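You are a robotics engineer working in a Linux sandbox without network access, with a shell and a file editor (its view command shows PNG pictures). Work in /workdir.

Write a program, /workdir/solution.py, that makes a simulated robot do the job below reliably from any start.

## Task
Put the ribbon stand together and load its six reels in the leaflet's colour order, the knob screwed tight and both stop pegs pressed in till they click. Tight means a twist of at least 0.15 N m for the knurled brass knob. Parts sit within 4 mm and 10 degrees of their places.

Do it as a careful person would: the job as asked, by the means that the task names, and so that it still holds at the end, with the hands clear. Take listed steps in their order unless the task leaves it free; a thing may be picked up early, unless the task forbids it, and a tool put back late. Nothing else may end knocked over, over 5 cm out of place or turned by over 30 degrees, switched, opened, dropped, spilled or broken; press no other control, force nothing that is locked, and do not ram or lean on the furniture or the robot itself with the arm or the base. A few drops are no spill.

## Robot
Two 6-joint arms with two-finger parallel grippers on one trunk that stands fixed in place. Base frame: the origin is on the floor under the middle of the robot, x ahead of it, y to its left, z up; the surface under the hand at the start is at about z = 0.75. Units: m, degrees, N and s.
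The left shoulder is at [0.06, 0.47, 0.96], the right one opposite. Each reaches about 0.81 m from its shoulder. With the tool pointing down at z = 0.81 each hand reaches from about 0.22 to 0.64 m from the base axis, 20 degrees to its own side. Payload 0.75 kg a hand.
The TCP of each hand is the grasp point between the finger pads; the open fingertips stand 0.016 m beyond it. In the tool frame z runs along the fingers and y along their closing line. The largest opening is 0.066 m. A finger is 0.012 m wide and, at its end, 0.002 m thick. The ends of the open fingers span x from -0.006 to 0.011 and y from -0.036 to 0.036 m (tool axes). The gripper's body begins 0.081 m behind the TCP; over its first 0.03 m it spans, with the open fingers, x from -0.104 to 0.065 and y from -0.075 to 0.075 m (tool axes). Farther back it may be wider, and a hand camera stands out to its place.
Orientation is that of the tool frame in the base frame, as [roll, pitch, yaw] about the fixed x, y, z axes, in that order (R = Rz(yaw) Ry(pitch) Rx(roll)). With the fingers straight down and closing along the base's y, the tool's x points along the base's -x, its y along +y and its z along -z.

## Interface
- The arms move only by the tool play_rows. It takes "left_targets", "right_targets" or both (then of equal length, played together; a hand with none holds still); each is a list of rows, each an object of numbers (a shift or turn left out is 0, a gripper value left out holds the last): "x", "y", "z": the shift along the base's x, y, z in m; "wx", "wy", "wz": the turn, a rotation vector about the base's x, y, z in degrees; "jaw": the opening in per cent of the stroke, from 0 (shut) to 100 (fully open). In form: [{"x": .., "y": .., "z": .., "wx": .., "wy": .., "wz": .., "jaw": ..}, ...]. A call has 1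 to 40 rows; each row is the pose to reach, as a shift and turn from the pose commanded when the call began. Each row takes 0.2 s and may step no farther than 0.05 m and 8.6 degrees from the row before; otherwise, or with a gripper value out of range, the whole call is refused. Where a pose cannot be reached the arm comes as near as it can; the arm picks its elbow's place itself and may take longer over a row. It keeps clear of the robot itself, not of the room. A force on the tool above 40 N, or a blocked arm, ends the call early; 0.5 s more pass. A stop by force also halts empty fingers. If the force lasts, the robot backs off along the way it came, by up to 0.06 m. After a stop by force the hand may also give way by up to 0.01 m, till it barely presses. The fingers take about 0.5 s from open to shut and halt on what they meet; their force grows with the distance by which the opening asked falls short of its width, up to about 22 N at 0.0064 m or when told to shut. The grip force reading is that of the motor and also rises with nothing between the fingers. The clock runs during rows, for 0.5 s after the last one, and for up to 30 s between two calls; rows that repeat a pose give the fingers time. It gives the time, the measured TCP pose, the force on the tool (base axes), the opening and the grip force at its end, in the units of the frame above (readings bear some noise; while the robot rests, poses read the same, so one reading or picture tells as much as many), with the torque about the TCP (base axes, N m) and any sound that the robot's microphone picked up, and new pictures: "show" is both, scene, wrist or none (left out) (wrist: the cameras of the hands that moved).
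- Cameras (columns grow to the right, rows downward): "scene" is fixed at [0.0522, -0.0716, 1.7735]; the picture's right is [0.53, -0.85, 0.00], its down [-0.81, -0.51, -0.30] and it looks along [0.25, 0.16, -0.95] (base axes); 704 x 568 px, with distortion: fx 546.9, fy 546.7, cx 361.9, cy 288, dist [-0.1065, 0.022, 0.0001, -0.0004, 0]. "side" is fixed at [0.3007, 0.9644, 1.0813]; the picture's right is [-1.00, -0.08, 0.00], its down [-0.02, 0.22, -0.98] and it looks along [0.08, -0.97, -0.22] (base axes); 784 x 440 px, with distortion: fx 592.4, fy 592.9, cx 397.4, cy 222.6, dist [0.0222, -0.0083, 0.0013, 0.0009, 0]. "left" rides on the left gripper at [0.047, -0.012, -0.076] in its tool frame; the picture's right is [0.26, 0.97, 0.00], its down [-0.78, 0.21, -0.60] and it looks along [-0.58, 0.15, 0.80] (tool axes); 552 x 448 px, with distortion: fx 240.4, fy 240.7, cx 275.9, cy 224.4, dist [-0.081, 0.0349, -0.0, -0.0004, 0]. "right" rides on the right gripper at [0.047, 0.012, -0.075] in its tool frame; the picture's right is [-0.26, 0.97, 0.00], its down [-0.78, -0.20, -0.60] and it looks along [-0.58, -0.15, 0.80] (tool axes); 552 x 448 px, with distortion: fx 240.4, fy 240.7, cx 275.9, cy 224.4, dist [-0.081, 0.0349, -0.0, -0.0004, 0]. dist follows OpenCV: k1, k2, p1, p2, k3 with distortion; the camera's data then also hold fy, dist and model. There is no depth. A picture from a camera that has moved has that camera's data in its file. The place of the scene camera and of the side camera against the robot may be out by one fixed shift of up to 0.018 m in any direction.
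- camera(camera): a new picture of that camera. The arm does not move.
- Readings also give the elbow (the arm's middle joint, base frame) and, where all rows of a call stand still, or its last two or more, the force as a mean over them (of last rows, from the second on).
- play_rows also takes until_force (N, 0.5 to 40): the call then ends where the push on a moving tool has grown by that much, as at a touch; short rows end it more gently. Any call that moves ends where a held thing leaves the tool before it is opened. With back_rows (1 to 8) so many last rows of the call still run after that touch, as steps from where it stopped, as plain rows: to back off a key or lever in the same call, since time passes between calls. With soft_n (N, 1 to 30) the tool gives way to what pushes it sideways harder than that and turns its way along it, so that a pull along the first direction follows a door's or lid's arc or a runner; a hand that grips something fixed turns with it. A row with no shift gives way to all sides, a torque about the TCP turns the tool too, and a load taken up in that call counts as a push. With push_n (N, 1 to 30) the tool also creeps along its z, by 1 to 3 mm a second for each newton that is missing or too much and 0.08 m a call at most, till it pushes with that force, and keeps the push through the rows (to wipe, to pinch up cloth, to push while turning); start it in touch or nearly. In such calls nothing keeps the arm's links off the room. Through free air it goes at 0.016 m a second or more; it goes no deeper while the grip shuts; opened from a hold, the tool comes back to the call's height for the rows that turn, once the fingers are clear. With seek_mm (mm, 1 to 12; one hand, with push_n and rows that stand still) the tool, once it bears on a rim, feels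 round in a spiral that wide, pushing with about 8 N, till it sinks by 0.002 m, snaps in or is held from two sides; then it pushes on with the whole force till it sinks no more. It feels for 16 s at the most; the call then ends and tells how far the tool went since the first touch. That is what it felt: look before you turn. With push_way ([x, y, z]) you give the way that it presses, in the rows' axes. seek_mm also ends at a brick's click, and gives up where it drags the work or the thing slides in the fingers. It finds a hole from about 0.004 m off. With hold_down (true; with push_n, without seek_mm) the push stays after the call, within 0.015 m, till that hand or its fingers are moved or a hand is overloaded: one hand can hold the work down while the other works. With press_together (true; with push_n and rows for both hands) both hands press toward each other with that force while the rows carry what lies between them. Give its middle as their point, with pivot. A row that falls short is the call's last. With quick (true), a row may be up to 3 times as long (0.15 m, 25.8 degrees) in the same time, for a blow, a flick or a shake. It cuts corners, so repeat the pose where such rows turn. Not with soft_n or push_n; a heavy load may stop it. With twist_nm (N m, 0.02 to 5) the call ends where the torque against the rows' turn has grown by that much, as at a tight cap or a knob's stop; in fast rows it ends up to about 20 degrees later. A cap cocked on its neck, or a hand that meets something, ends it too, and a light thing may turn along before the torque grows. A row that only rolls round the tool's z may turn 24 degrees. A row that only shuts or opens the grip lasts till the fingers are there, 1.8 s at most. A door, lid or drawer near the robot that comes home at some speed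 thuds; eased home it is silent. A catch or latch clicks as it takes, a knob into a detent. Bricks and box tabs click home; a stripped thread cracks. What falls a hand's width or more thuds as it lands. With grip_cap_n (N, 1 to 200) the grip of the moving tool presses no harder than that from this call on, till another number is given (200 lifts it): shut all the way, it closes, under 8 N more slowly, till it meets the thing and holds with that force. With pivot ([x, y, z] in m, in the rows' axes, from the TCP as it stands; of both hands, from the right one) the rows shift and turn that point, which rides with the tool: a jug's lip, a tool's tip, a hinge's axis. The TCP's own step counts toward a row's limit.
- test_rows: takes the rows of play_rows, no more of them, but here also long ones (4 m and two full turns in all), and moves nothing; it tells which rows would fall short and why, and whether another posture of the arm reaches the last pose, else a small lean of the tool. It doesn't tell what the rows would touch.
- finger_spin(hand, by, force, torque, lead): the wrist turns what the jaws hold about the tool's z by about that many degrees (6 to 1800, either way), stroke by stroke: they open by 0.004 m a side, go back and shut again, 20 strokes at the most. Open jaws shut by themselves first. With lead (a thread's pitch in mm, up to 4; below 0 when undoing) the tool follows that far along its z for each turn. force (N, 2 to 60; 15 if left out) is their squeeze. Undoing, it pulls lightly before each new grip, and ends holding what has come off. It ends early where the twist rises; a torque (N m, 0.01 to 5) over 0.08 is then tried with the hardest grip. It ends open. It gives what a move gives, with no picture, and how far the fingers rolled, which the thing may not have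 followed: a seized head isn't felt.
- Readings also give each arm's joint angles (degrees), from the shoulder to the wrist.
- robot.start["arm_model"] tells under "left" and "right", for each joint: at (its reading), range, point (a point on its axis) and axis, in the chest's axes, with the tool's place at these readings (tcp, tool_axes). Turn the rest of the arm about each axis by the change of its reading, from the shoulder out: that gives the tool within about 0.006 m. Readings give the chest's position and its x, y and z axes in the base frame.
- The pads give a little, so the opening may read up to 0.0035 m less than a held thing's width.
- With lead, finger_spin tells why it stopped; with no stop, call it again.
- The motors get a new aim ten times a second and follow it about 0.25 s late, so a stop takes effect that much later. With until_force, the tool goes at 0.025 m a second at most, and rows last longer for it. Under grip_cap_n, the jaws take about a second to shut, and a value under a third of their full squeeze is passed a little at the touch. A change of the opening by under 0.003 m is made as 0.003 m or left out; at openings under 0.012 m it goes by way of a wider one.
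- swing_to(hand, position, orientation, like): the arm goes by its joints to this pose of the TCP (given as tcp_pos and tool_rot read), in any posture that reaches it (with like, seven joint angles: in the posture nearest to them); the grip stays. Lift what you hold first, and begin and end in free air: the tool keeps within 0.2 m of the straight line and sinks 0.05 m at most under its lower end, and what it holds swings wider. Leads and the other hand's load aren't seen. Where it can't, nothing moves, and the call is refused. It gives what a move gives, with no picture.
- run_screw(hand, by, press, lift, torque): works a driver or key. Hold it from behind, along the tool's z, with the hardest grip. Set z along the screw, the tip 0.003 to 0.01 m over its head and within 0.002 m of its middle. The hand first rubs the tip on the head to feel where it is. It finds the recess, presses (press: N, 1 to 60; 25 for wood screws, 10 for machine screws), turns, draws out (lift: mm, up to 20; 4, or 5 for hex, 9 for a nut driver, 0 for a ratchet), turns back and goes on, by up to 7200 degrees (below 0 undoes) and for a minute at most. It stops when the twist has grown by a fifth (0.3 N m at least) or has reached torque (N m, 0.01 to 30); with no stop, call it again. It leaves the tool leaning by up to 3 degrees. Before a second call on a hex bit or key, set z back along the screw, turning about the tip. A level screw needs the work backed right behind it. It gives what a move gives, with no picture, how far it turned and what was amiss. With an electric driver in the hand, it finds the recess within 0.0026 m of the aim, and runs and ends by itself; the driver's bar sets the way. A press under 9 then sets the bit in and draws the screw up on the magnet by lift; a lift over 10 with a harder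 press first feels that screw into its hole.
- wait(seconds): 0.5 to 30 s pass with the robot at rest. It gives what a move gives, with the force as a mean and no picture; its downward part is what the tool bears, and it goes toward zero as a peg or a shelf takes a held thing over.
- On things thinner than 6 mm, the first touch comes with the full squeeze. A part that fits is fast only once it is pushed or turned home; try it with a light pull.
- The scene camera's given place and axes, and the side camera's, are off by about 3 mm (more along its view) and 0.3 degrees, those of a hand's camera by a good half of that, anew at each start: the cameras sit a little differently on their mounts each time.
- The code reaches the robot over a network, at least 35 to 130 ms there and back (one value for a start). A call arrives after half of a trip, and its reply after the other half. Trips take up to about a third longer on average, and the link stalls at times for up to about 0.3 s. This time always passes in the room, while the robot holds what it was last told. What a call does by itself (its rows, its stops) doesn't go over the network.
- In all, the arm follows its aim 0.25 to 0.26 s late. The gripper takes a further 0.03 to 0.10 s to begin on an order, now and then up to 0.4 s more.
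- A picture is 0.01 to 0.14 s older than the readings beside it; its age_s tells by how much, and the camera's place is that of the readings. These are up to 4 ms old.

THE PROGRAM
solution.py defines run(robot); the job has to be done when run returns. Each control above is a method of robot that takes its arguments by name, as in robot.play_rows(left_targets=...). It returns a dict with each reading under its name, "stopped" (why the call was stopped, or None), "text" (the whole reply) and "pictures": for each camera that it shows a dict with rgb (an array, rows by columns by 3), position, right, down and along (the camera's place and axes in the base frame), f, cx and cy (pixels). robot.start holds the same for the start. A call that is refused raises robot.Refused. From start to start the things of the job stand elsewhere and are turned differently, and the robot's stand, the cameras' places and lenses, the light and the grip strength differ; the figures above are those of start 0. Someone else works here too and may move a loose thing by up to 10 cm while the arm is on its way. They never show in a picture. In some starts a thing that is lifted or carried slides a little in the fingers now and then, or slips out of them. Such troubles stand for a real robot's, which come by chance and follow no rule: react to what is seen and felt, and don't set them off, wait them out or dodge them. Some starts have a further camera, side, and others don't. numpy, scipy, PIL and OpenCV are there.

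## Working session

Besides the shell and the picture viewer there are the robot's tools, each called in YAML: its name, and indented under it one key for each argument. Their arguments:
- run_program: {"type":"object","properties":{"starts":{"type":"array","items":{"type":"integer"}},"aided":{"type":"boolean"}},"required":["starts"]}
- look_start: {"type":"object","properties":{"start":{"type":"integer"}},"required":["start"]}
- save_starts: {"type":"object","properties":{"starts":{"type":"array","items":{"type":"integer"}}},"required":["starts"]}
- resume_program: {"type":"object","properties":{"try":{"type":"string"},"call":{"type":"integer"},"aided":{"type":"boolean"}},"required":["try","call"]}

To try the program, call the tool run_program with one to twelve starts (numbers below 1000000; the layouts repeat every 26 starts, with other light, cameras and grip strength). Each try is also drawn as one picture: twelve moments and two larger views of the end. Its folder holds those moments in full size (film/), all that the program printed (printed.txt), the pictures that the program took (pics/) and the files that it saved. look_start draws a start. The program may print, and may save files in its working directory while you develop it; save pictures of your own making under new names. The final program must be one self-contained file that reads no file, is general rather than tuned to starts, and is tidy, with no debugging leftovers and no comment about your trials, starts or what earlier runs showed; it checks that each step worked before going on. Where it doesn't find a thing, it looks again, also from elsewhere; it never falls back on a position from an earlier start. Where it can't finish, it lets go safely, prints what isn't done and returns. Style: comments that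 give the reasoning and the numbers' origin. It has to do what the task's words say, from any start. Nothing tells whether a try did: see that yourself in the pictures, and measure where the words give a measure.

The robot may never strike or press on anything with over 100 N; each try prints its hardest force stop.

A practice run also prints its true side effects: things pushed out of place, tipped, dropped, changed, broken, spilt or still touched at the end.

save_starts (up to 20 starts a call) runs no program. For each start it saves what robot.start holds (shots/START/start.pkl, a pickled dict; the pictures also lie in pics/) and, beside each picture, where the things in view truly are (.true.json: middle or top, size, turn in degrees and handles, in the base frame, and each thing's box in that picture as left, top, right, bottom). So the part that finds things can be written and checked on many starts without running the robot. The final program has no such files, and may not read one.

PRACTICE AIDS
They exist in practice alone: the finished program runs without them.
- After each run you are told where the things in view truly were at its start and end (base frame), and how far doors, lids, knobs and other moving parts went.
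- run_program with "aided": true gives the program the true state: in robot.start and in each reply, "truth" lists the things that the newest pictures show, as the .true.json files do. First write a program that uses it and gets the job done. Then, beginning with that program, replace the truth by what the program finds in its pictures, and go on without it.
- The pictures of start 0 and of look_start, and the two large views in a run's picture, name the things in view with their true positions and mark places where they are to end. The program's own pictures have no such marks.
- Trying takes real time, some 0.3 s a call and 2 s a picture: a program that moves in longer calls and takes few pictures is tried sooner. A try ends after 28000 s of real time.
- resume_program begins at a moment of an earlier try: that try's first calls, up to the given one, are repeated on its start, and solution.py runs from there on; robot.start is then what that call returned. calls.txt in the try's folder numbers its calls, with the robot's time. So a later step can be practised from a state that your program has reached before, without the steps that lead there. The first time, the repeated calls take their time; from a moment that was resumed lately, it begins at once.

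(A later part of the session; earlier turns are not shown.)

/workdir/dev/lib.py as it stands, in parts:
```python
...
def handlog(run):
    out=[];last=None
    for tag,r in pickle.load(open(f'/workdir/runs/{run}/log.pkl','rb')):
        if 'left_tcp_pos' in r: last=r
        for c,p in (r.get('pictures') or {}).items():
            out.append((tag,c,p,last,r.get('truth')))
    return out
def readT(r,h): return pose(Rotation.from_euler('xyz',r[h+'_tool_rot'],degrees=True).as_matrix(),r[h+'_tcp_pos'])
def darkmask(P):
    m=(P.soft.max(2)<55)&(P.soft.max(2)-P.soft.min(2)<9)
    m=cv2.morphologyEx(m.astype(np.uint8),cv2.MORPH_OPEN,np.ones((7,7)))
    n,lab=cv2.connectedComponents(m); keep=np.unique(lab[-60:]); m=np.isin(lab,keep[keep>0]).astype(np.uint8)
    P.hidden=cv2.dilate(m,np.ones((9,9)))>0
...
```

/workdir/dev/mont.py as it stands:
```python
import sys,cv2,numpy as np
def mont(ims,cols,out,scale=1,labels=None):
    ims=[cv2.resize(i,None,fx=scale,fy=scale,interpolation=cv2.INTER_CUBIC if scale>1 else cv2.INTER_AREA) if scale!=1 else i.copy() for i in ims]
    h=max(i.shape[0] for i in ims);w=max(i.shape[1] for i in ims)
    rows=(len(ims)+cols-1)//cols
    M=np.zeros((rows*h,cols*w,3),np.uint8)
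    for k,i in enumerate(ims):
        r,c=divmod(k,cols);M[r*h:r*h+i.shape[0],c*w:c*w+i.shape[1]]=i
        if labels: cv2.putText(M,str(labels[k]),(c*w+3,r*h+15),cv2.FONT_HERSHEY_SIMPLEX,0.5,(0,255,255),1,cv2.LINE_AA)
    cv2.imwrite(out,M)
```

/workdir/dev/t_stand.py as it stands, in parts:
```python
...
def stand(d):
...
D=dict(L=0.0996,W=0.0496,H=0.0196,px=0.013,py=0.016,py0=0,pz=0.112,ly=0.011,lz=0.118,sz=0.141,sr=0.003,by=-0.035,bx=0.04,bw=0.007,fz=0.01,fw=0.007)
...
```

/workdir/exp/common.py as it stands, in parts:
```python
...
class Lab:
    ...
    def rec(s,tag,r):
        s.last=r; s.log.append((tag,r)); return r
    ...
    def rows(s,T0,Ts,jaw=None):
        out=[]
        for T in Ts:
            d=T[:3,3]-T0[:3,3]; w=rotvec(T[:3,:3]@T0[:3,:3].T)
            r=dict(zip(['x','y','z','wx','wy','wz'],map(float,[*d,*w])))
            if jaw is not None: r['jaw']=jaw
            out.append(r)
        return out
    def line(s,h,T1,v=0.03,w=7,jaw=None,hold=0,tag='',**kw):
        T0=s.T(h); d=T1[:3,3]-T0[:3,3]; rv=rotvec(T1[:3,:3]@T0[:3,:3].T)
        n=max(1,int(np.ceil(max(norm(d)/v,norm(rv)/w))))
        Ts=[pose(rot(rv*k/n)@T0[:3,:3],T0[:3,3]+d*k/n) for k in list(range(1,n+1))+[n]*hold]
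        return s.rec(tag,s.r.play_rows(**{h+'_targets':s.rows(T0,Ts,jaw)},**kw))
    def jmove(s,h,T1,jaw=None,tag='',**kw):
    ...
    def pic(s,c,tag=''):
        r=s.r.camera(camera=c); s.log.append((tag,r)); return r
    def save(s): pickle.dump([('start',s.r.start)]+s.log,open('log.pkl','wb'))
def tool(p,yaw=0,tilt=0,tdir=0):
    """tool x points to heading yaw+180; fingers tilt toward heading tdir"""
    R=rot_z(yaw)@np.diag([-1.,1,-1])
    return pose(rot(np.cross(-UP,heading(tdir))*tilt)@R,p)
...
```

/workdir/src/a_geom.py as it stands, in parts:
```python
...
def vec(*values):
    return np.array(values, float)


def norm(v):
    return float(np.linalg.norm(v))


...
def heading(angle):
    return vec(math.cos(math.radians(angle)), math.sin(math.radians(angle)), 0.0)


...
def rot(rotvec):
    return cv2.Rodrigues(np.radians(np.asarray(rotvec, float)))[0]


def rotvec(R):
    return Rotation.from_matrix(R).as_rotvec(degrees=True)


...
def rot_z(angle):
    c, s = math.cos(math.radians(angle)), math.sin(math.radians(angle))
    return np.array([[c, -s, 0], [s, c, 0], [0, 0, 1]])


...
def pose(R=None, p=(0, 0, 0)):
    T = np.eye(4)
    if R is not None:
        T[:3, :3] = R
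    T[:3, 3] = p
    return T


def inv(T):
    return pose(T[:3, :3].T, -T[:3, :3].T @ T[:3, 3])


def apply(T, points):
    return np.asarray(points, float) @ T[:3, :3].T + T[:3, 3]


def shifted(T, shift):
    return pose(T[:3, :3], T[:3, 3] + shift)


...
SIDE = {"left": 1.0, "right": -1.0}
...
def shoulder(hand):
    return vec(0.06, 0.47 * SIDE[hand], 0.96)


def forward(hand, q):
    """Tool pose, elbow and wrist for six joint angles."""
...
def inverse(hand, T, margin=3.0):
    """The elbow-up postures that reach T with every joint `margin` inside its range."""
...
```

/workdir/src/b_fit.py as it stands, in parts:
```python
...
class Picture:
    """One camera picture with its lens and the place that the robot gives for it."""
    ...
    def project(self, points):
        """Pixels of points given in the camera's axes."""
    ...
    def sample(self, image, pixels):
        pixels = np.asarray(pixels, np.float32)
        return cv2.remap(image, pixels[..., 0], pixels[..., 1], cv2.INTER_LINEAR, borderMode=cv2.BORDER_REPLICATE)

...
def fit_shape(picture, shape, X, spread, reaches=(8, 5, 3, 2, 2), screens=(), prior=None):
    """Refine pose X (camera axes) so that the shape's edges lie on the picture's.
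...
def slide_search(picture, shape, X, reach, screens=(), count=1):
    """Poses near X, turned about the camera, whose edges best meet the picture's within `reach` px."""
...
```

View /workdir/v/c.png

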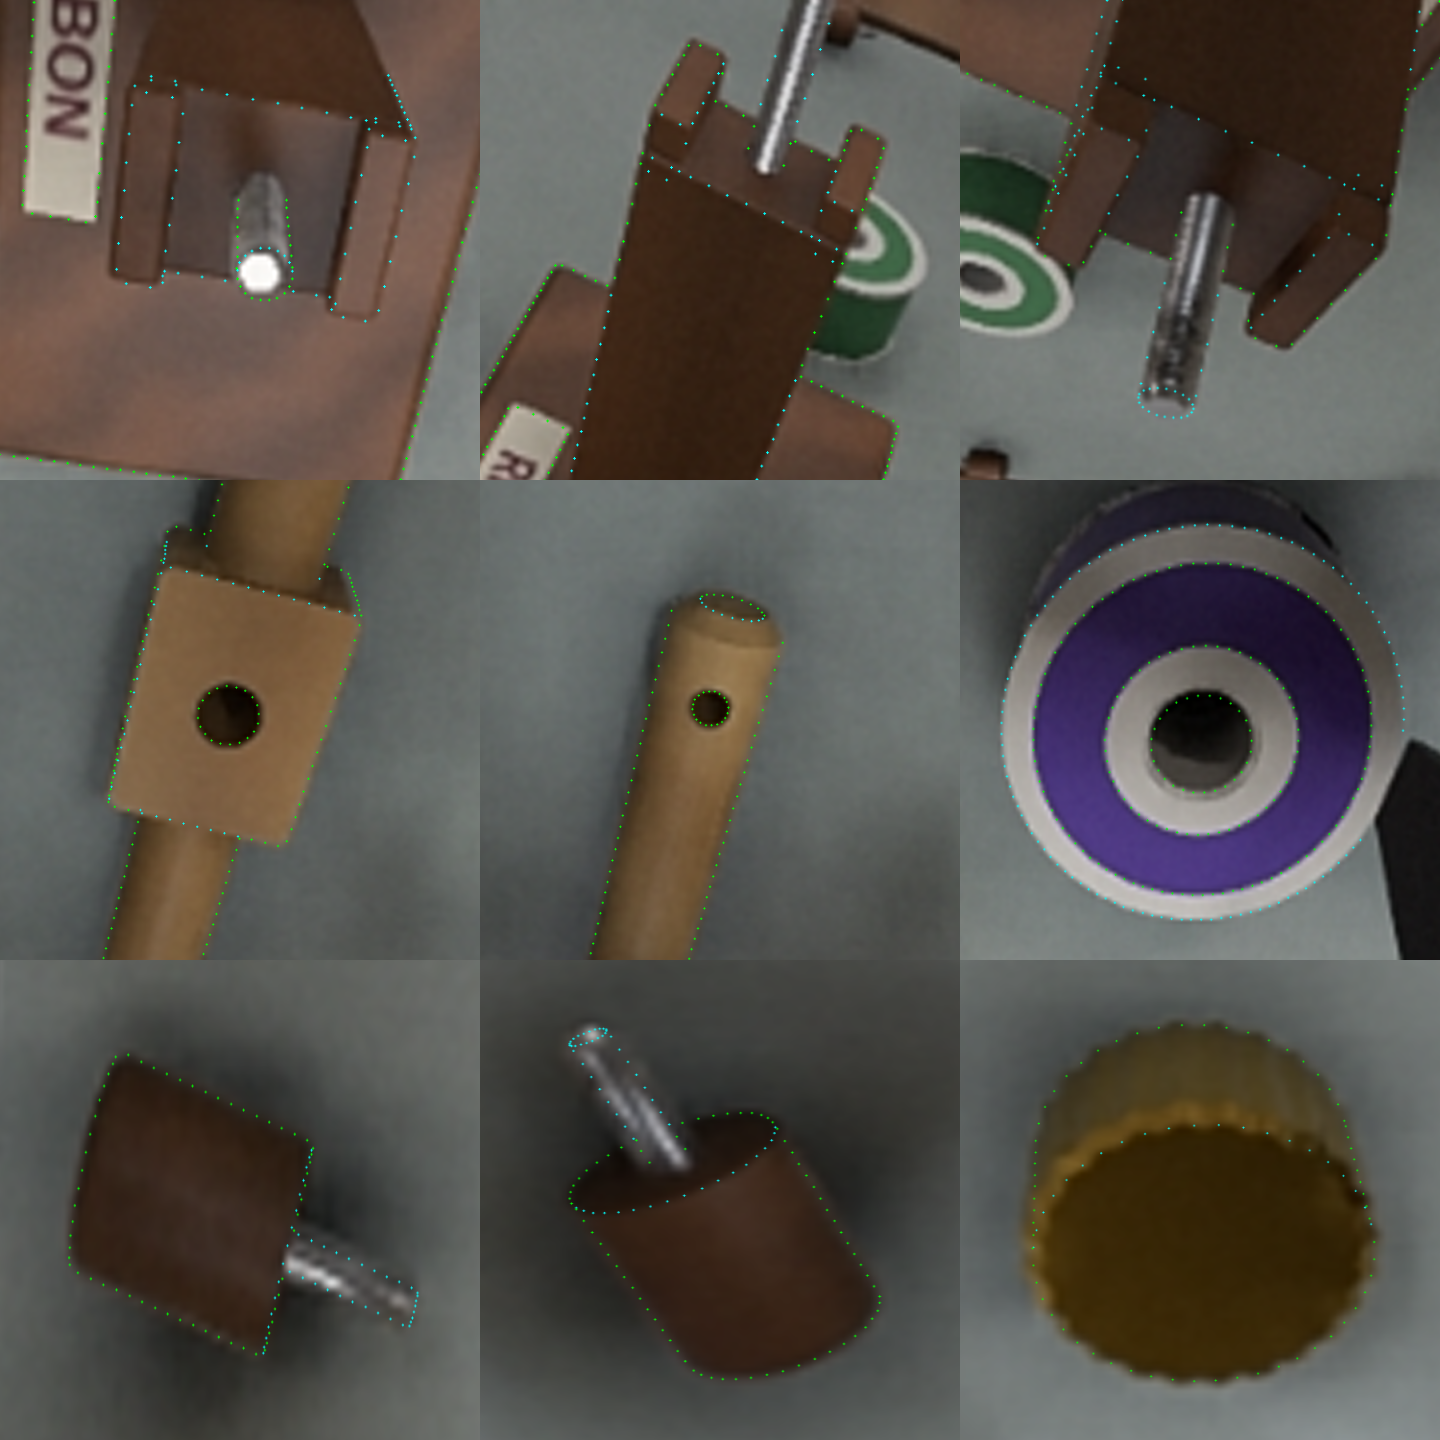

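```bash
cd /workdir; cat > exp/e3.py <<'E'
def run(robot):
    L=Lab(robot); rng=np.random.default_rng(1)
    b=[t for t in robot.start['truth'] if t['name']=='ribbon stand base'][0]; c=np.array(b['centre']); c[2]=0
    for h,o in (('left','right'),('right','left')):
        s=SIDE[h]
        L.jmove(o,tool((0.25,-0.5*s,1.05),0),tag='park')
        T=tool(c+(-0.02,0.04*s,0.94),0,20,-50*s)
        L.jmove(h,T)
        e=Rotation.from_matrix(T[:3,:3]).as_euler('xyz',degrees=True)
        r=L.rec('swing',robot.swing_to(hand=h,position=list(map(float,T[:3,3])),orientation=list(map(float,e))))
        q0=min(inverse(h,T),key=lambda q:norm(q-L.q(h))); cmd=[T]
        def goq(qs,tag,**kw):
            Ts=[forward(h,q)[0] for q in qs]
            r=L.rec(tag,robot.play_rows(**{h+'_targets':L.rows(cmd[0],Ts)},**kw)); cmd[0]=Ts[-1]; r['qcmd']=qs[-1]; r['hand']=h
            if r['stopped']: print(tag,r['stopped'])
        for j in range(6):
            d=np.eye(6)[j]
            for a in ((2.5,2,1.5,1,0.5,0,-2.5,0) if h=='left' else (2.5,-2.5,0)):
                goq([q0+a*d]*3 if a!=-2.5 else [q0,q0+a*d,q0+a*d,q0+a*d],f'j{j}',show='wrist' if abs(a)==2.5 else 'none')
        n=0
        while n<11:
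            tilt=rng.uniform(0,75); td=rng.uniform(-130,10)*s
            T=tool(c+(0,0,0.94-0.0005*tilt)-heading(td)*(0.02+0.0015*tilt),td+rng.choice([0,0,180])+rng.uniform(-40,40),tilt,td)
            sol=inverse(h,T,8)
            if not sol: continue
            q=min(sol,key=lambda q:norm(q-L.q(h)))
            if q[4]<15 or forward(h,q)[2][0]>c[0]+0.05: continue
            hi=shifted(cmd[0],(0,0,0.05)); hi2=shifted(T,(0,0,0.05))
            if not inverse(h,hi) or not inverse(h,hi2): 
                if not inverse(h,hi2): continue
            via=[min(inverse(h,x),key=lambda a:norm(a-q)) for x in (cmd[0],hi,hi2,T) if inverse(h,x)]
            qs=[]
            for a,b_ in zip(via,via[1:]):
                m=int(max(np.abs(b_-a)[:3].sum()/4,np.abs(b_-a).sum()/8))+1
                qs+=[a+(b_-a)*k/m for k in range(1,m+1)]
            qs+=[qs[-1]]*2
            for i in range(0,len(qs),18): goq(qs[i:i+18],'pose',show='wrist' if i+18>=len(qs) else 'none')
            n+=1
        L.line(h,shifted(L.T(h),(0,0,0.05)))
    L.save()
E
cat src/a_geom.py exp/common.py exp/e3.py > solution.py
```

```text
(no output)
```

run_program:
  starts: [14]
  aided: true

```text
start 14: the program ran to its end; ended at 213 s after 123 calls; force stops 0; side effects: none; picture: runs/006_start14/film.png
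truly, at the start (base frame, m): ribbon stand base middle [0.413, 0.027, 0.82], turned -88.0 degrees; cross bar middle [0.23, 0.034, 0.758], turned -104.0 degrees; purple ribbon reel middle [0.305, 0.281, 0.762], turned 25.0 degrees; blue ribbon reel middle [0.445, 0.207, 0.762], turned -152.0 degrees; green ribbon reel middle [0.23, -0.153, 0.762], turned -104.0 degrees; yellow ribbon reel middle [0.466, 0.378, 0.762], turned 157.0 degrees; pink ribbon reel middle [0.367, -0.175, 0.762], turned -165.0 degrees; red ribbon reel middle [0.347, -0.263, 0.762], turned -92.0 degrees; knurled brass knob middle [0.253, 0.41, 0.758], turned 137.0 degrees; stop peg middle [0.293, -0.182, 0.756], turned 142.0 degrees; stop peg middle [0.436, -0.111, 0.756], turned -9.0 degrees; peg block middle [0.3, -0.025, 0.758], turned -90.0 degrees; ribbon stand leaflet middle [0.616, -0.042, 0.883], turned -96.0 degrees; spacer strip middle [0.32, -0.4, 0.754], turned -88.0 degrees; purple album page middle [0.495, -0.39, 0.77], turned -89.0 degrees; spacer strip middle [0.32, -0.453, 0.754], turned -91.0 degrees
truly, at the end (base frame, m): ribbon stand base middle [0.413, 0.027, 0.82], turned -88.0 degrees; cross bar middle [0.23, 0.034, 0.758], turned -104.0 degrees; purple ribbon reel middle [0.305, 0.281, 0.762], turned 25.0 degrees; blue ribbon reel middle [0.445, 0.207, 0.762], turned -152.0 degrees; green ribbon reel middle [0.23, -0.153, 0.762], turned -104.0 degrees; yellow ribbon reel middle [0.466, 0.378, 0.762], turned 157.0 degrees; pink ribbon reel middle [0.367, -0.175, 0.762], turned -165.0 degrees; red ribbon reel middle [0.347, -0.263, 0.762], turned -92.0 degrees; knurled brass knob middle [0.253, 0.41, 0.758], turned 137.0 degrees; stop peg middle [0.293, -0.182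, 0.756], turned 142.0 degrees; stop peg middle [0.436, -0.111, 0.756], turned -9.0 degrees; ribbon stand leaflet middle [0.616, -0.042, 0.883], turned -96.0 degrees; peg block middle [0.3, -0.025, 0.758], turned -90.0 degrees
```

```bash
cd /workdir; cat > dev/a_e3.py <<'E'
from t_stand import *
D.update(W=0.0495,H=0.020,px=0.0119,py=0.0169,pz=0.112,lz=0.118,sz=0.138,sr=0.0028,bx=0.0405,bw=0.0072)
run='006_start14'
log=pickle.load(open(f'runs/{run}/log.pkl','rb'))
def qread(r,h):
    q=np.delete(np.array(r[h+'_joint angles'],float),2); return min(inverse(h,readT(r,h),-2),key=lambda a:norm(a-q))
line={}
for tag,r in log:
    if tag[0]=='j':
        h=r['hand'];j=int(tag[1]); line.setdefault((h,j),[]).append(round((r['qcmd']-qread(r,h))[j],2))
for k,v in line.items(): print(k,np.array(v))
S=stand(D); W=pose(rot_z(-88),(0.413,0.027,0.75)); data=[]
for tag,c,p,r,_ in handlog(run):
    if tag=='start' or c not in SIDE: continue
    P=Picture(p); darkmask(P); X0=inv(P.place)@W
    F=max((fit_shape(P,S,X,vec(5,5,5,.02,.02,.02),(10,8,6,4,3,2,2)) for X in slide_search(P,S,X0,40,count=2)),key=lambda f:f.amount)
    T=readT(r,c); M=inv(T)@P.place
    if tag=='pose': print(c,round(F.share,2),round(F.amount),(r['qcmd']-qread(r,c)).round(2),qread(r,c).round())
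    data.append((tag,c,qread(r,c),M@F.X,F.share,r['qcmd']))
pickle.dump((W,data),open('v/e3.pkl','wb'))
E
python3 dev/a_e3.py
cat > dev/a_e3b.py <<'E'
from lib import *
W,data=pickle.load(open('v/e3.pkl','rb'))
def grav(h,q):
    # potential of hand (0.9kg at 0.08 from wrist), forearm (0.9 at mid), upper (1.0)
    def U(q):
        T,e,w=forward(h,q); return 9.81*(0.9*(w[2]+0.075*T[2,2]-0.01*T[2,0])+0.9*(e[2]+w[2])/2+1.0*e[2]*0.7)
    return np.array([(U(q+d*0.01)-U(q))/np.radians(0.01) for d in np.eye(6)])
for h in SIDE:
  d=[x for x in data if x[1]==h and x[4]>0.6]
  G=[grav(h,x[2]) for x in d]; Sg=[np.sign(x[5]-x[2]) for x in d]
  for mode in ('off','off+grav','off+grav+play','all+tcp'):
    def res(p,show=False):
        out=[]
        for x,g,sg in zip(d,G,Sg):
            q=x[2]+p[:6]
            if mode!='off': q=q-p[6:12]*g
            if mode in('off+grav+play','all+tcp'): q=q-p[12:18]*sg
            T=forward(h,q)[0]
            if mode=='all+tcp': T=T@pose(rot(p[21:24]),p[24:27]/1000)
            Wp=pose(rot_z(p[18])@W[:3,:3],W[:3,3]+(p[19]/1000,p[20]/1000,0)); Tt=Wp@inv(x[3])
            out.append(np.r_[(Tt[:3,3]-T[:3,3])*1000,rotvec(Tt[:3,:3]@T[:3,:3].T)*3])
        if show: return np.array(out)
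        return np.r_[np.ravel(out),p*0.05,p[18:21]*4]
    p=least_squares(res,np.zeros(27),loss='soft_l1').x; o=res(p,True)
    print(h,mode,'rms mm',o[:,:3].std(0).round(2),'deg',(o[:,3:].std(0)/3).round(2),'off',p[:6].round(2),'g',p[6:12].round(2),'play',p[12:18].round(2),p[21:].round(1))
E
python3 dev/a_e3b.py
```

```text
Traceback (most recent call last):
  File "/workdir/dev/a_e3.py", line 9, in <module>
    if tag[0]=='j':
       ~~~^^^
IndexError: string index out of range
Traceback (most recent call last):
  File "/workdir/dev/a_e3b.py", line 2, in <module>
    W,data=pickle.load(open('v/e3.pkl','rb'))
                       ~~~~^^^^^^^^^^^^^^^^^
FileNotFoundError: [Errno 2] No such file or directory: 'v/e3.pkl'
```

```bash
cd /workdir; sed -i "s/tag\[0\]=='j'/tag[:1]=='j'/" dev/a_e3.py; python3 dev/a_e3.py && python3 dev/a_e3b.py
```

```text
('left', 0) [ 0.08 -0.35 -0.19 -0.04 -0.11 -0.28 -0.02  0.24]
('left', 1) [-0.21 -0.75 -1.2  -1.68 -2.19 -2.64 -2.26 -0.27]
('left', 2) [-0.05 -0.63 -0.83 -0.48 -0.61 -0.65 -0.89  0.3 ]
('left', 3) [ 0.29 -0.21 -0.38 -0.2   0.08  0.16 -0.32  0.31]
('left', 4) [ 0.18 -0.2  -0.41 -0.23 -0.66 -0.47  0.01  0.47]
('left', 5) [ 0.44  0.05 -0.01 -0.3  -0.35 -0.36 -0.26  0.36]
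('right', 0) [ 0.19 -0.09  0.1 ]
('right', 1) [-0.27 -2.61 -0.63]
('right', 2) [ 0.57 -0.22 -0.19]
('right', 3) [ 0.31 -0.32  0.48]
('right', 4) [ 0.25 -0.61  0.49]
('right', 5) [ 0.06 -0.52  0.39]
left 0.74 292 [ 0.18 -0.23  0.22 -0.35 -0.3   0.27] [ 71.  30.  82. -42.  64. 128.]
left 0.75 277 [ 0.09 -0.08  0.01  0.05 -0.55  0.21] [46. 21. 90. 13. 49. -6.]
left 0.7 302 [ 0.11 -0.21  0.09 -0.15 -0.39  0.12] [ 51.  15. 103.   2.  32.  16.]
left 0.73 238 [ 0.15 -0.35  0.29  0.27 -0.54  0.1 ] [ 35.  18. 103.  48.  41. -58.]
left 0.94 234 [   0.25    2.75    3.82 -165.23   96.01  177.83] [ 47.  18.  87. 175. -48. -30.]
left 0.97 226 [  -3.     13.54   -9.75 -163.01  122.38   11.75] [ 47.  17.  80. 175. -54. -44.]
left 0.96 200 [  -7.94    3.1    12.35 -149.04  117.88    2.17] [ 56.  18.  76. 155. -68.  18.]
left 0.96 236 [  -5.31   -2.83   14.01 -156.22  174.16   23.01] [ 64.  40.  45. 145. -95.  13.]
left 0.94 208 [ -11.71   -5.96   29.58 -144.87  184.24   34.82] [  64.   42.   30.  144. -104.    6.]
left 0.99 80 [ -22.06   18.4   -14.34  -36.3    66.74 -154.5 ] [ 53.   4. 113.  91. -16.  59.]
left 0.91 193 [ -18.98    0.7     5.94 -124.26  145.53  -31.16] [ 69.  29.  67. 127. -78.  11.]
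right 0.88 172 [ 0.14 -0.58  0.47 -0.58 -0.11  0.17] [ 83.  32. 102. -88.  60. 116.]
right 0.99 85 [  -1.99    2.11    0.18  162.62  123.2  -181.9 ] [  63.   34.   63. -175.  -57.   67.]
right 1.0 38 [-10.8    5.55  -1.69 181.01 131.12 -93.18] [  62.   32.   60. -176.  -60.   88.]
right 0.96 26 [  1.24  -4.49  29.53 154.24 115.19 -39.6 ] [  62.   32.   53. -175.  -66.   91.]
right 0.98 43 [  4.64 -10.45  65.23  38.2   94.22  47.39] [  62.   27.   61. -174.  -61.   80.]
right 0.0 0 [ -1.03   7.76   0.59 174.84  61.07 -30.35] [  56.   17.   83. -175.  -16.  172.]
right 0.0 0 [  8.3   14.25 -15.11 136.31  88.2  -63.94] [  53.   20.   81. -149.  -23.  136.]
right 0.0 0 [ -6.17   6.24   5.2  190.09  63.85 -38.86] [  55.   19.   80. -175.  -20.  175.]Traceback (most recent call last):
  File "/workdir/dev/a_e3.py", line 18, in <module>
    if tag=='pose': print(c,round(F.share,2),round(F.amount),(r['qcmd']-qread(r,c)).round(2),qread(r,c).round())
                                                                        ~~~~~^^^^^
  File "/workdir/dev/a_e3.py", line 6, in qread
    q=np.delete(np.array(r[h+'_joint angles'],float),2); return min(inverse(h,readT(r,h),-2),key=lambda a:norm(a-q))
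                                                                ~~~^^^^^^^^^^^^^^^^^^^^^^^^^^^^^^^^^^^^^^^^^^^^^^^^^
ValueError: min() iterable argument is empty
```

```bash
cd /workdir; sed -i "s/return min(inverse(h,readT(r,h),-2),key=lambda a:norm(a-q))/return min(inverse(h,readT(r,h),-6) or [q],key=lambda a:norm(a-q))/; /if tag=='pose': print/d; s/F.share,r\['qcmd'\]/F.share*(F.amount>120),r['qcmd']/" dev/a_e3.py; python3 dev/a_e3.py >/dev/null && python3 dev/a_e3b.py; python3 - <<'E'
import sys;sys.path.insert(0,'dev')
from lib import *
W,data=pickle.load(open('v/e3.pkl','rb'))
for x in data:
    if x[4]<0.6: continue
    T=forward(x[1],x[2])[0];Tt=W@inv(x[3]); print(x[0],x[1][0],((Tt[:3,3]-T[:3,3])*1000).round(1),rotvec(Tt[:3,:3]@T[:3,:3].T).round(2),rotvec(T[:3,:3].T@Tt[:3,:3]).round(2),x[2].round())
E
```

```text
left off rms mm [1.55 2.43 0.7 ] deg [0.31 0.38 0.28] off [ 0.25 -0.03  0.07  0.08  0.39  5.63] g [ 0. -0. -0. -0. -0. -0.] play [ 0.  0.  0.  0. -0. -0.] [0. 0. 0. 0. 0. 0.]
left off+grav rms mm [1.42 2.63 0.67] deg [0.24 0.39 0.24] off [ 0.23 -0.15  2.2   0.24  0.38  5.42] g [ 0.    0.01 -0.51 -1.06 -0.35  7.42] play [-0.  0.  0.  0.  0.  0.] [0. 0. 0. 0. 0. 0.]
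left off+grav+play rms mm [1.36 2.64 0.67] deg [0.23 0.4  0.24] off [ 0.23 -0.16  2.03  0.25  0.41  5.41] g [ 0.    0.01 -0.46 -1.   -0.41  7.14] play [-0.01 -0.01 -0.02 -0.05 -0.02 -0.06] [0. 0. 0. 0. 0. 0.]
left all+tcp rms mm [1.09 1.06 0.49] deg [0.16 0.39 0.23] off [-0.01  0.66 -1.95  0.22  0.33  2.78] g [-0.    0.01  0.45 -0.81 -1.46 11.05] play [ 0.    0.   -0.02 -0.03 -0.05 -0.07] [ 0.2 -0.2 -2.8  2.6 -1.3 -5.7]
right off rms mm [1.83 1.36 0.61] deg [0.33 0.7  0.2 ] off [-1.56 -0.61  0.67  4.79  0.48 -0.84] g [ 0.  0. -0.  0.  0. -0.] play [-0. -0.  0. -0. -0. -0.] [0. 0. 0. 0. 0. 0.]
right off+grav rms mm [2.17 0.33 0.65] deg [0.1  0.62 0.15] off [-1.62  3.82 -3.18  5.13  0.41 -0.45] g [ -0.    -0.49   0.98  -1.9   -0.46 -31.79] play [-0. -0.  0.  0.  0.  0.] [0. 0. 0. 0. 0. 0.]
right off+grav+play rms mm [2.07 0.31 0.61] deg [0.1  0.68 0.14] off [-1.64  1.43 -3.6   4.99  0.34 -0.56] g [  0.    -0.39   1.09  -0.75  -0.23 -28.01] play [-0.02  1.43 -0.04 -0.04  0.    0.04] [0. 0. 0. 0. 0. 0.]
right all+tcp rms mm [0.91 0.29 0.45] deg [0.09 0.35 0.1 ] off [-1.45  0.4  -4.26  3.84  3.5  -0.3 ] g [-0.    0.24  0.09  2.23 -0.64 -0.05] play [-0.01  0.4  -0.07 -0.07 -0.01  0.11] [ -2.   -0.5  -0.3   4.   -4.5 -12.3]
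j0 l [-4.9 -0.5 -0.9] [-1.04  1.07  5.56] [-0.15 -0.44 -5.74] [53. 22. 86. -0. 53. 51.]
j0 l [-3.7 -0.3  0.1] [-1.19  1.37  4.98] [ 0.01  0.1  -5.3 ] [48. 22. 86. -0. 53. 51.]
j1 l [-3.8 -0.1  0.1] [-0.89  1.35  4.93] [-0.07  0.2  -5.19] [50. 25. 86. -0. 53. 51.]
j1 l [-3.4 -0.5 -0.6] [-1.14  1.93  5.54] [-0.16  0.38 -5.96] [50. 22. 85. -0. 53. 51.]
j2 l [-4.6 -0.5 -0.9] [-1.03  0.73  5.58] [-0.07 -0.57 -5.7 ] [50. 22. 88. -0. 53. 51.]
j2 l [-3.8 -0.4 -0.5] [-1.19  1.83  5.36] [-0.13  0.25 -5.78] [50. 23. 83. -0. 53. 51.]
j3 l [-3.8 -0.8 -0.8] [-0.99  1.92  5.66] [-0.17  0.25 -6.05] [50. 23. 85.  2. 53. 51.]
j3 l [-3.1 -0.2 -0.8] [-1.31  1.84  5.49] [-0.04  0.49 -5.92] [51. 23. 85. -2. 53. 51.]
j4 l [-3.2 -0.3 -0.7] [-0.99  1.8   5.47] [-0.08  0.53 -5.82] [51. 23. 85. -0. 55. 51.]
j4 l [-3.7 -0.6 -0.9] [-1.25  1.93  5.41] [-0.13  0.3  -5.87] [51. 23. 85. -0. 50. 51.]
j5 l [-3.3 -0.9 -0.4] [-1.03  1.97  5.58] [-0.24  0.47 -5.99] [51. 23. 86. -0. 53. 53.]
j5 l [-2.9 -0.3 -0.7] [-1.08  1.93  5.27] [-0.06  0.56 -5.68] [50. 23. 86. -0. 53. 48.]
pose l [-2.3 -2.7 -2.5] [-3.08 -0.84  5.22] [-0.25 -0.96 -6.04] [ 71.  30.  82. -42.  64. 128.]
pose l [-3.2  1.5 -1.7] [-0.91  2.76  5.24] [ 0.57  0.3  -5.96] [46. 21. 90. 13. 49. -6.]
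pose l [-3.8  1.  -2.3] [-1.9   2.11  4.82] [ 0.11 -0.23 -5.59] [ 51.  15. 103.   2.  32.  16.]
pose l [-6.9  8.3 -0.5] [-1.25  3.34  4.91] [-0.12 -1.06 -5.97] [ 35.  18. 103.  48.  41. -58.]
pose l [ 1.8 -2.5  1.1] [-2.2   1.85  5.18] [-0.12  0.04 -5.92] [ 47.  18.  87. 175. -48. -30.]
pose l [ 1.1 -2.9  1. ] [-2.24  1.79  5.2 ] [ 0.01  0.04 -5.94] [ 47.  17.  80. 175. -54. -44.]
pose l [ 1.4 -1.8  0.8] [-3.06  0.36  4.99] [-0.23  0.06 -5.86] [ 56.  18.  76. 155. -68.  18.]
pose l [ 0.4 -4.5 -0.2] [-2.69 -1.76  4.8 ] [ 0.28 -0.04 -5.77] [ 64.  40.  45. 145. -95.  13.]
pose l [ 0.  -5.1 -0. ] [-2.7  -1.7   4.82] [ 0.39 -0.03 -5.77] [  64.   42.   30.  144. -104.    6.]
pose l [-2.7 -5.9 -0.4] [-4.18 -1.36  3.56] [ 0.58 -0.06 -5.63] [ 69.  29.  67. 127. -78.  11.]
j0 r [-3.9 -4.   2.1] [ 2.06  3.19 -1.63] [-1.7   2.55  2.77] [57. 31. 72. -2. 58. 55.]
j0 r [-1.7 -4.7  1.9] [ 2.36  3.65 -1.24] [-1.79  3.26  2.57] [52. 31. 72. -2. 58. 55.]
j1 r [-1.6 -4.1  0.8] [ 2.36  4.02 -1.79] [-1.89  3.5   3.02] [54. 33. 72. -2. 59. 55.]
j1 r [-1.9 -4.6  1. ] [ 2.4   3.93 -1.61] [-1.88  3.33  3.03] [54. 31. 72. -2. 59. 55.]
j2 r [-1.8 -4.3  0.6] [ 2.37  4.02 -1.76] [-1.89  3.48  3.03] [54. 31. 73. -2. 59. 55.]
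j2 r [-3.9 -5.4  0.8] [ 2.55  3.04 -1.58] [-2.    2.41  2.9 ] [54. 31. 69. -2. 59. 55.]
j3 r [-1.2 -3.8  2.1] [ 2.26  4.01 -1.55] [-1.77  3.43  2.94] [54. 31. 71.  0. 59. 55.]
j3 r [-1.  -4.6  0.6] [ 2.27  4.1  -1.57] [-1.78  3.56  2.93] [54. 31. 72. -4. 59. 55.]
j4 r [-1.6 -3.9  1. ] [ 2.3   4.14 -1.63] [-1.86  3.66  2.87] [54. 31. 72. -2. 61. 55.]
j4 r [-1.6 -4.6  0.9] [ 2.39  3.7  -1.64] [-1.84  3.05  3.07] [54. 31. 72. -2. 57. 55.]
j5 r [-1.2 -4.3  0.9] [ 2.33  3.98 -1.64] [-1.67  3.45  3.04] [54. 31. 72. -2. 58. 58.]
j5 r [-1.2 -4.   1.3] [ 2.29  4.06 -1.7 ] [-1.89  3.38  3.09] [54. 31. 72. -2. 58. 53.]
pose r [  4.1 -15.9  -6.2] [ 1.04  0.69 -5.27] [4.27 1.42 3.01] [ 83.  32. 102. -88.  60. 116.]
```

```bash
cd /workdir; cat > dev/t_f.py <<'E'
from lib import *
ims=[]
for h in SIDE:
  for k in range(8):
    s=pickle.load(open(f'shots/{k}/start.pkl','rb')); P=Picture(s['pictures'][h]); M=inv(readT(s,h))@P.place
    im=P.rgb.astype(np.uint8)[:,:,::-1]; im=(255*(im/255.)**0.6).astype(np.uint8); out=[]
    for sg in (-1,1):
        px=P.project(apply(inv(M),[(x,sg*0.033,0.016) for x in (-0.006,0.006)]))
        c=P.project(apply(inv(M),[(0,sg*0.033,0.016)]))[0] if k==0 else ims_c[sg]
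        if k==0: ims_c={**(ims_c if sg>0 else {}),sg:c}
        x0,y0=int(c[0])-22,int(c[1])-22
        cr=cv2.resize(im[y0:y0+44,x0:x0+44],None,fx=5,fy=5,interpolation=cv2.INTER_CUBIC)
        for p in px: cv2.circle(cr,tuple(map(int,(p-(x0,y0)+0.5)*5)),2,(0,255,0),-1)
        cv2.line(cr,(110,0),(110,220),(0,0,255),1);cv2.line(cr,(0,110),(220,110),(0,0,255),1)
        out.append(cr)
    ims.append(np.vstack(out))
mont(ims[:8],8,'v/a.png',0.9)
# top-down rectifications of scene at platform height
ims=[]
for k,z in ((3,0.881),(8,0.881),(23,0.881)):
    s=pickle.load(open(f'shots/{k}/start.pkl','rb')); P=Picture(s['pictures']['scene'])
    X,Y=np.meshgrid(np.arange(0.5,-0.3,-0.002),np.arange(0.7,-0.7,-0.002),indexing='ij')
    px=P.project(apply(inv(P.place),np.stack([X,Y,X*0+z],-1)))
    im=P.sample(P.rgb,px)[:,:,::-1]; im=(255*(im/255.)**0.6).astype(np.uint8).copy()
    for x in (0.3,0.2,0.1,0): cv2.line(im,(0,int((0.5-x)/0.002)),(700,int((0.5-x)/0.002)),(0,255,0),1)
    for y in (0.47,0,-0.47): cv2.circle(im,(int((0.7-y)/0.002),int(0.44/0.002)),3,(0,0,255),-1)
    ims.append(im)
mont(ims,3,'v/b.png',0.755)
a=cv2.imread('v/a.png');b=cv2.imread('v/b.png');w=min(a.shape[1],b.shape[1]);cv2.imwrite('v/c.png',np.vstack([a[:,:w],b[:,:w]]))
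E
python3 dev/t_f.py
```

```text
(no output)
```

View /workdir/v/c.png

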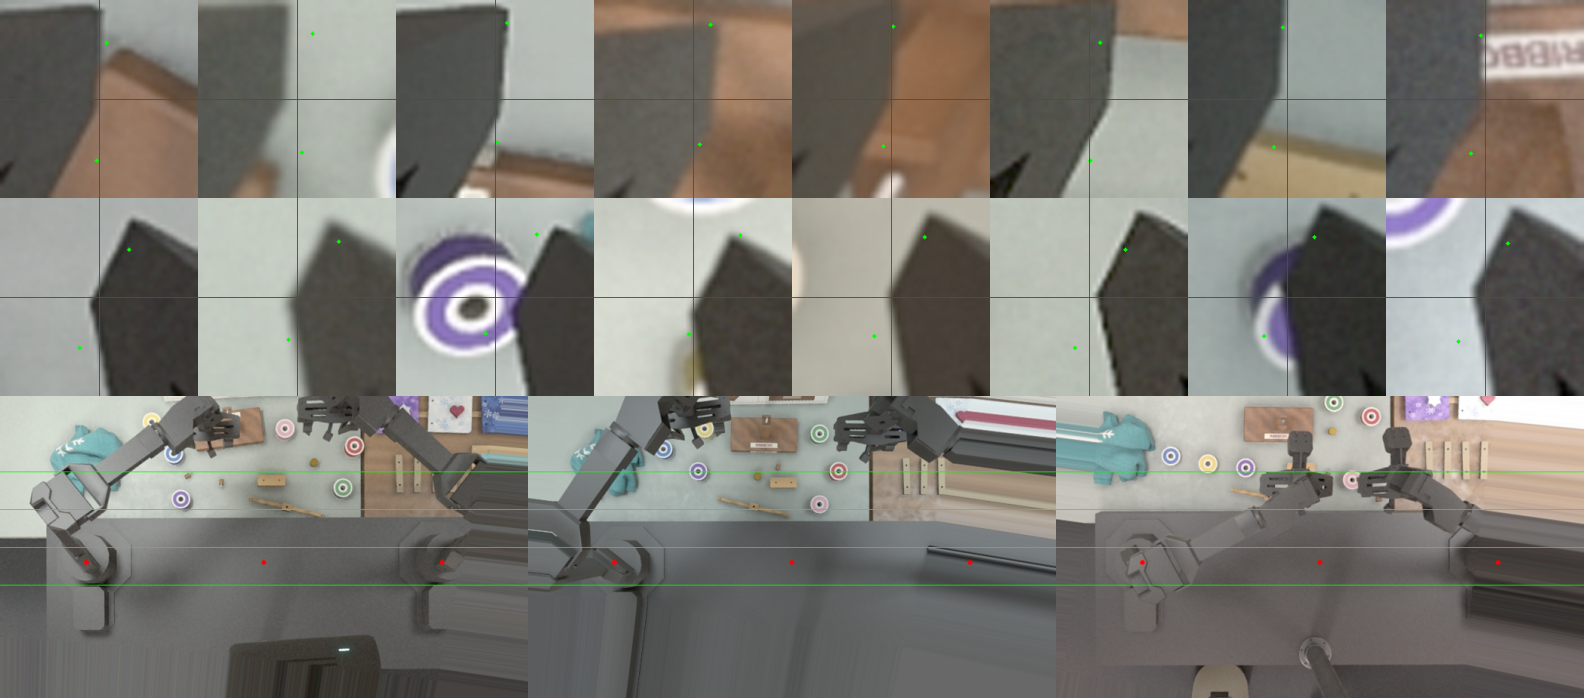

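```bash
cd /workdir; cat > exp/e4.py <<'E'
def run(robot):
    L=Lab(robot); rng=np.random.default_rng(1)
    cmd={}
    def goq(qd,tag,jaw=None,**kw):
        rows={h+'_targets':L.rows(forward(h,cmd[h])[0],[forward(h,q)[0] for q in qs],jaw) for h,qs in qd.items()}
        r=L.rec(tag,robot.play_rows(**rows,**kw))
        for h in qd: cmd[h]=qd[h][-1]
        r['qcmd']=dict(cmd)
        if r['stopped']: print(tag,r['stopped'])
    def to(qd,tag,hold=1,**kw):
        m=max(int(max(np.abs(q-cmd[h])[:3].sum()/4,np.abs(q-cmd[h]).sum()/8))+1 for h,q in qd.items())
        goq({h:[cmd[h]+(q-cmd[h])*min(k,m)/m for k in range(1,m+1+hold)] for h,q in qd.items()},tag,**kw)
    for h in SIDE:
        T=tool((0.33,0.3*SIDE[h],1.0),0); L.jmove(h,T)
        e=Rotation.from_matrix(T[:3,:3]).as_euler('xyz',degrees=True)
        L.rec('swing',robot.swing_to(hand=h,position=list(map(float,T[:3,3])),orientation=list(map(float,e)))); cmd[h]=inverse(h,T)[0]
    for q in ([20,-10,110,0,70,0],[35,10,95,20,60,20],[40,30,60,0,85,0],[38,48,35,0,92,0],[25,25,70,40,40,-30],[10,15,105,60,60,-60],[5,0,125,70,50,-60],[20,15,95,30,25,0]):
        q=np.array(q,float); d=vec(2,4,-3,3,3,3)
        to({h:q-d for h in SIDE},'via'); to({h:q for h in SIDE},'plus'); to({h:q-d for h in SIDE},'minus')
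    q=vec(30,25,70,10,70,0); d=vec(1,1,-1,1,1,1)
    to({h:q-4*d for h in SIDE},'via'); to({h:q for h in SIDE},'plus')
    for k in range(1,15): to({h:q+0.15*k*d for h in SIDE},'small',hold=0)
    L.rec('wait',robot.wait(seconds=1))['qcmd']=dict(cmd); L.rec('wait',robot.wait(seconds=4))['qcmd']=dict(cmd)
    q=q-2*d; to({h:q for h in SIDE},'minus')
    for k in range(1,12): to({h:q-0.15*k*d for h in SIDE},'small-',hold=0)
    to({'left':inverse('left',tool((0.30,0.30,0.84),0,25,180))[0],'right':inverse('right',tool((0.30,-0.1,0.86),0,25,180))[0]},'pose')
    for jaw in (100,70,40,20,0):
        goq({h:[cmd[h]]*3 for h in SIDE},f'jaw{jaw}',jaw=jaw,show='wrist'); print(jaw,L.last['left_grip_width'],L.last['left_grasp_force'])
    to({'left':inverse('left',tool((0.30,0.25,0.95),0))[0],'right':inverse('right',tool((0.36,-0.05,0.95),0))[0]},'pose',jaw=60)
    L.jmove('left',tool((0.36,0.14,0.93),-90,55,-90)); L.jmove('left',tool((0.36,0.06,0.93),-90,55,-90),tag='other',show='wrist')
    L.jmove('right',tool((0.36,-0.05,0.95),90)); L.pic('left','other')
    L.save()
E
cat src/a_geom.py exp/common.py exp/e4.py > solution.py
```

```text
(no output)
```

run_program:
  starts: [2]

```text
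start 2: the program ran to its end; ended at 118 s after 69 calls; force stops 0; side effects: none; picture: runs/007_start2/film.png
truly, at the start (base frame, m): ribbon stand base middle [0.568, 0.032, 0.82], turned -88.0 degrees; cross bar middle [0.304, 0.112, 0.758], turned -87.0 degrees; purple ribbon reel middle [0.503, 0.357, 0.762], turned 73.0 degrees; blue ribbon reel middle [0.325, 0.33, 0.762], turned -27.0 degrees; green ribbon reel middle [0.44, -0.166, 0.762], turned -18.0 degrees; yellow ribbon reel middle [0.452, 0.269, 0.762], turned -94.0 degrees; pink ribbon reel middle [0.581, -0.151, 0.762], turned 135.0 degrees; red ribbon reel middle [0.336, -0.205, 0.762], turned -38.0 degrees; knurled brass knob middle [0.53, 0.193, 0.758], turned -54.0 degrees; stop peg middle [0.472, 0.056, 0.756], turned -127.0 degrees; stop peg middle [0.616, -0.241, 0.756], turned 157.0 degrees; peg block middle [0.4, -0.025, 0.758], turned -90.0 degrees
truly, at the end (base frame, m): ribbon stand base middle [0.568, 0.032, 0.82], turned -88.0 degrees; cross bar middle [0.304, 0.112, 0.758], turned -87.0 degrees; purple ribbon reel middle [0.503, 0.357, 0.762], turned 73.0 degrees; blue ribbon reel middle [0.325, 0.33, 0.762], turned -27.0 degrees; green ribbon reel middle [0.44, -0.166, 0.762], turned -18.0 degrees; yellow ribbon reel middle [0.452, 0.269, 0.762], turned -94.0 degrees; pink ribbon reel middle [0.581, -0.151, 0.762], turned 135.0 degrees; red ribbon reel middle [0.336, -0.205, 0.762], turned -38.0 degrees; knurled brass knob middle [0.53, 0.193, 0.758], turned -54.0 degrees; stop peg middle [0.472, 0.056, 0.756], turned -127.0 degrees; stop peg middle [0.616, -0.241, 0.756], turned 157.0 degrees; peg block middle [0.4, -0.025, 0.758], turned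 -90.0 degrees; ribbon stand leaflet middle [0.746, 0.015, 0.883], turned -87.0 degrees; spacer strip middle [0.42, -0.4, 0.754], turned -88.0 degrees
100 0.066 0.0
70 0.046 0.1
40 0.026 0.1
20 0.0131 0.1
0 0.0 21.1
```

```bash
cd /workdir; cat > dev/a_e4.py <<'E'
from lib import *
run='007_start2'
log=pickle.load(open(f'runs/{run}/log.pkl','rb'))
def qread(r,h):
    q=np.delete(np.array(r[h+'_joint angles'],float),2); return min(inverse(h,readT(r,h),-6) or [q],key=lambda a:norm(a-q))
np.set_printoptions(precision=2)
for tag,r in log:
    if tag in('plus','minus','small','small-','wait'):
        T,e,w=forward('left',r['qcmd']['left'])
        print(f'{tag:6}',*[' '.join(f'{v:5.2f}' for v in r['qcmd'][h]-qread(r,h))+' |' for h in SIDE],'r %.2f %.2f %.2f'%tuple(norm((p-shoulder('left'))[:2]) for p in (e,w,T[:3,3])) if tag=='plus' else '')
L=handlog(run); ims=[Picture(p).rgb.astype(np.uint8)[:,:,::-1] for tag,c,p,r,_ in L if (tag in('jaw100','jaw40','jaw0') and c=='left') or tag=='other']
mont([(255*(i/255.)**0.7).astype(np.uint8) for i in ims],3,'v/a.png')
E
python3 dev/a_e4.py
```

```text
plus    0.09  0.23 -0.97  0.14  0.34  0.33 |  0.32  0.12 -0.93  0.03  0.30  0.41 | r 0.01 0.30 0.34
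minus  -0.13 -1.83  0.23 -0.20 -0.52 -0.18 | -0.11 -1.55  0.02 -0.16 -0.28  0.00 | 
plus    0.33 -0.10 -0.84  0.07  0.10  0.53 |  0.09 -0.31 -0.70  0.33  0.17  0.19 | r 0.11 0.40 0.46
minus  -0.37 -2.36  0.26  0.36 -0.54 -0.52 | -0.09 -2.32  0.24 -0.25 -0.47 -0.03 | 
plus    0.18 -0.02 -1.14 -0.01  0.46  0.18 |  0.09 -0.39 -0.57  0.18 -0.03  0.28 | r 0.20 0.50 0.52
minus  -0.19 -2.85  0.25 -0.08 -0.55 -0.38 | -0.18 -2.66  0.13 -0.21 -0.51 -0.15 | 
plus    0.26 -0.51 -0.55  0.07  0.16  0.46 |  0.21 -0.61 -0.39 -0.03 -0.10  0.51 | r 0.26 0.56 0.58
minus  -0.15 -3.02 -0.03 -0.08 -0.19 -0.20 | -0.09 -3.04  0.09 -0.10 -0.19 -0.04 | 
plus    0.16 -0.16 -0.76  0.45 -0.00 -0.18 |  0.09 -0.16 -1.16  0.41  0.36  0.31 | r 0.18 0.48 0.63
minus  -0.11 -2.75 -0.13 -0.21 -0.24  0.10 | -0.15 -2.67  0.18  0.37 -0.42 -0.26 | 
plus    0.17 -0.06 -0.66  0.69  0.36 -0.23 |  0.28 -0.11 -0.81  0.49  0.15  0.41 | r 0.14 0.39 0.46
minus  -0.25 -2.12 -0.17 -0.13  0.14 -0.10 | -0.10 -2.29  0.23  0.25 -0.33 -0.16 | 
plus    0.09  0.14 -1.02 -0.06  0.55  0.58 |  0.22 -0.08 -0.63  0.65  0.03  0.02 | r 0.06 0.31 0.41
minus   0.04 -1.95  0.06  0.02 -0.59  0.01 | -0.14 -2.00  0.32  0.29 -0.33 -0.11 | 
plus    0.14 -0.04 -1.02 -0.03  0.27  0.17 |  0.31 -0.15 -0.95 -0.38 -0.03  0.83 | r 0.14 0.42 0.56
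minus  -0.19 -2.47  0.02 -0.08 -0.45 -0.12 | -0.15 -2.35 -0.04 -0.11 -0.34  0.03 | 
plus    0.10 -0.28 -0.67  0.34  0.14  0.01 |  0.09 -0.25 -0.84  0.25  0.03  0.31 | r 0.18 0.48 0.53
small   0.06 -0.14 -0.83  0.53  0.33 -0.03 |  0.10 -0.23 -0.84  0.34  0.08  0.32 | 
small   0.11 -0.31 -0.63  0.39  0.08  0.05 |  0.13 -0.17 -1.00 -0.08  0.30  0.36 | 
small   0.04 -0.25 -0.58  0.49  0.07 -0.03 |  0.16  0.01 -1.16  0.10  0.45  0.38 | 
small   0.20 -0.06 -0.82  0.16  0.30  0.10 |  0.07 -0.26 -0.84  0.21  0.10  0.22 | 
small   0.02 -0.11 -0.88  0.30  0.35 -0.19 |  0.08 -0.16 -0.91  0.31  0.26  0.15 | 
small   0.15 -0.30 -0.64  0.15 -0.02 -0.16 |  0.08  0.01 -1.16  0.38  0.51  0.20 | 
small   0.08 -0.15 -0.74  0.25  0.13 -0.21 |  0.19 -0.39 -0.67  0.14  0.02  0.21 | 
small   0.06  0.01 -0.95  0.44  0.35 -0.23 |  0.13 -0.37 -0.74  0.31  0.13  0.23 | 
small   0.16 -0.30 -0.62  0.14 -0.01  0.01 |  0.09 -0.20 -0.92 -0.09  0.29  0.17 | 
small   0.04 -0.12 -0.86  0.30  0.21  0.10 |  0.20 -0.17 -0.95  0.05  0.33  0.37 | 
small   0.11 -0.33 -0.55  0.15 -0.09  0.17 |  0.05 -0.37 -0.60  0.16 -0.01  0.13 | 
small   0.11 -0.29 -0.56  0.33 -0.05  0.14 |  0.01 -0.33 -0.56  0.35  0.02  0.05 | 
small   0.13 -0.36 -0.46  0.21 -0.16  0.08 |  0.15 -0.15 -0.79 -0.11  0.25  0.29 | 
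small   0.05 -0.25 -0.61  0.40 -0.02 -0.02 |  0.17 -0.27 -0.74 -0.04  0.03  0.15 | 
wait    0.02 -0.30 -0.53  0.39 -0.07  0.06 |  0.14 -0.33 -0.62 -0.05 -0.04  0.21 | 
wait    0.00 -0.45 -0.31  0.29 -0.13  0.05 |  0.10 -0.37 -0.53 -0.03 -0.08  0.16 | 
minus  -0.13 -2.57 -0.17 -0.24 -0.13  0.08 | -0.26 -2.58  0.11 -0.00 -0.43 -0.47 | 
small- -0.05 -2.70 -0.03 -0.32 -0.31  0.03 | -0.13 -2.76  0.30 -0.12 -0.62 -0.37 | 
small- -0.12 -2.67 -0.18 -0.31 -0.16  0.03 | -0.19 -2.49 -0.13 -0.13 -0.15 -0.30 | 
small- -0.09 -2.82  0.00 -0.41 -0.26  0.05 | -0.20 -2.63  0.00  0.09 -0.30 -0.36 | 
small- -0.01 -2.71 -0.04 -0.54 -0.32  0.22 | -0.21 -2.75  0.11  0.00 -0.36 -0.38 | 
small- -0.11 -2.64 -0.11 -0.02 -0.17  0.10 | -0.27 -2.67 -0.03 -0.01  0.04 -0.33 | 
small- -0.09 -2.74 -0.05 -0.19 -0.29  0.02 | -0.23 -2.74  0.12 -0.10 -0.22 -0.34 | 
small- -0.15 -2.81  0.12 -0.29 -0.45  0.04 | -0.20 -2.83  0.21 -0.00 -0.38 -0.31 | 
small- -0.03 -2.89  0.20 -0.41 -0.53  0.15 | -0.16 -2.88  0.24 -0.10 -0.43 -0.28 | 
small- -0.18 -2.63 -0.03  0.09 -0.30  0.07 | -0.17 -2.47 -0.16 -0.11 -0.11 -0.30 | 
small- -0.15 -2.75  0.06 -0.12 -0.36  0.12 | -0.27 -2.53 -0.16  0.03 -0.20 -0.42 | 
small- -0.32 -2.78  0.15  0.05 -0.35 -0.15 | -0.27 -2.66  0.04 -0.06 -0.42 -0.46 | 
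```

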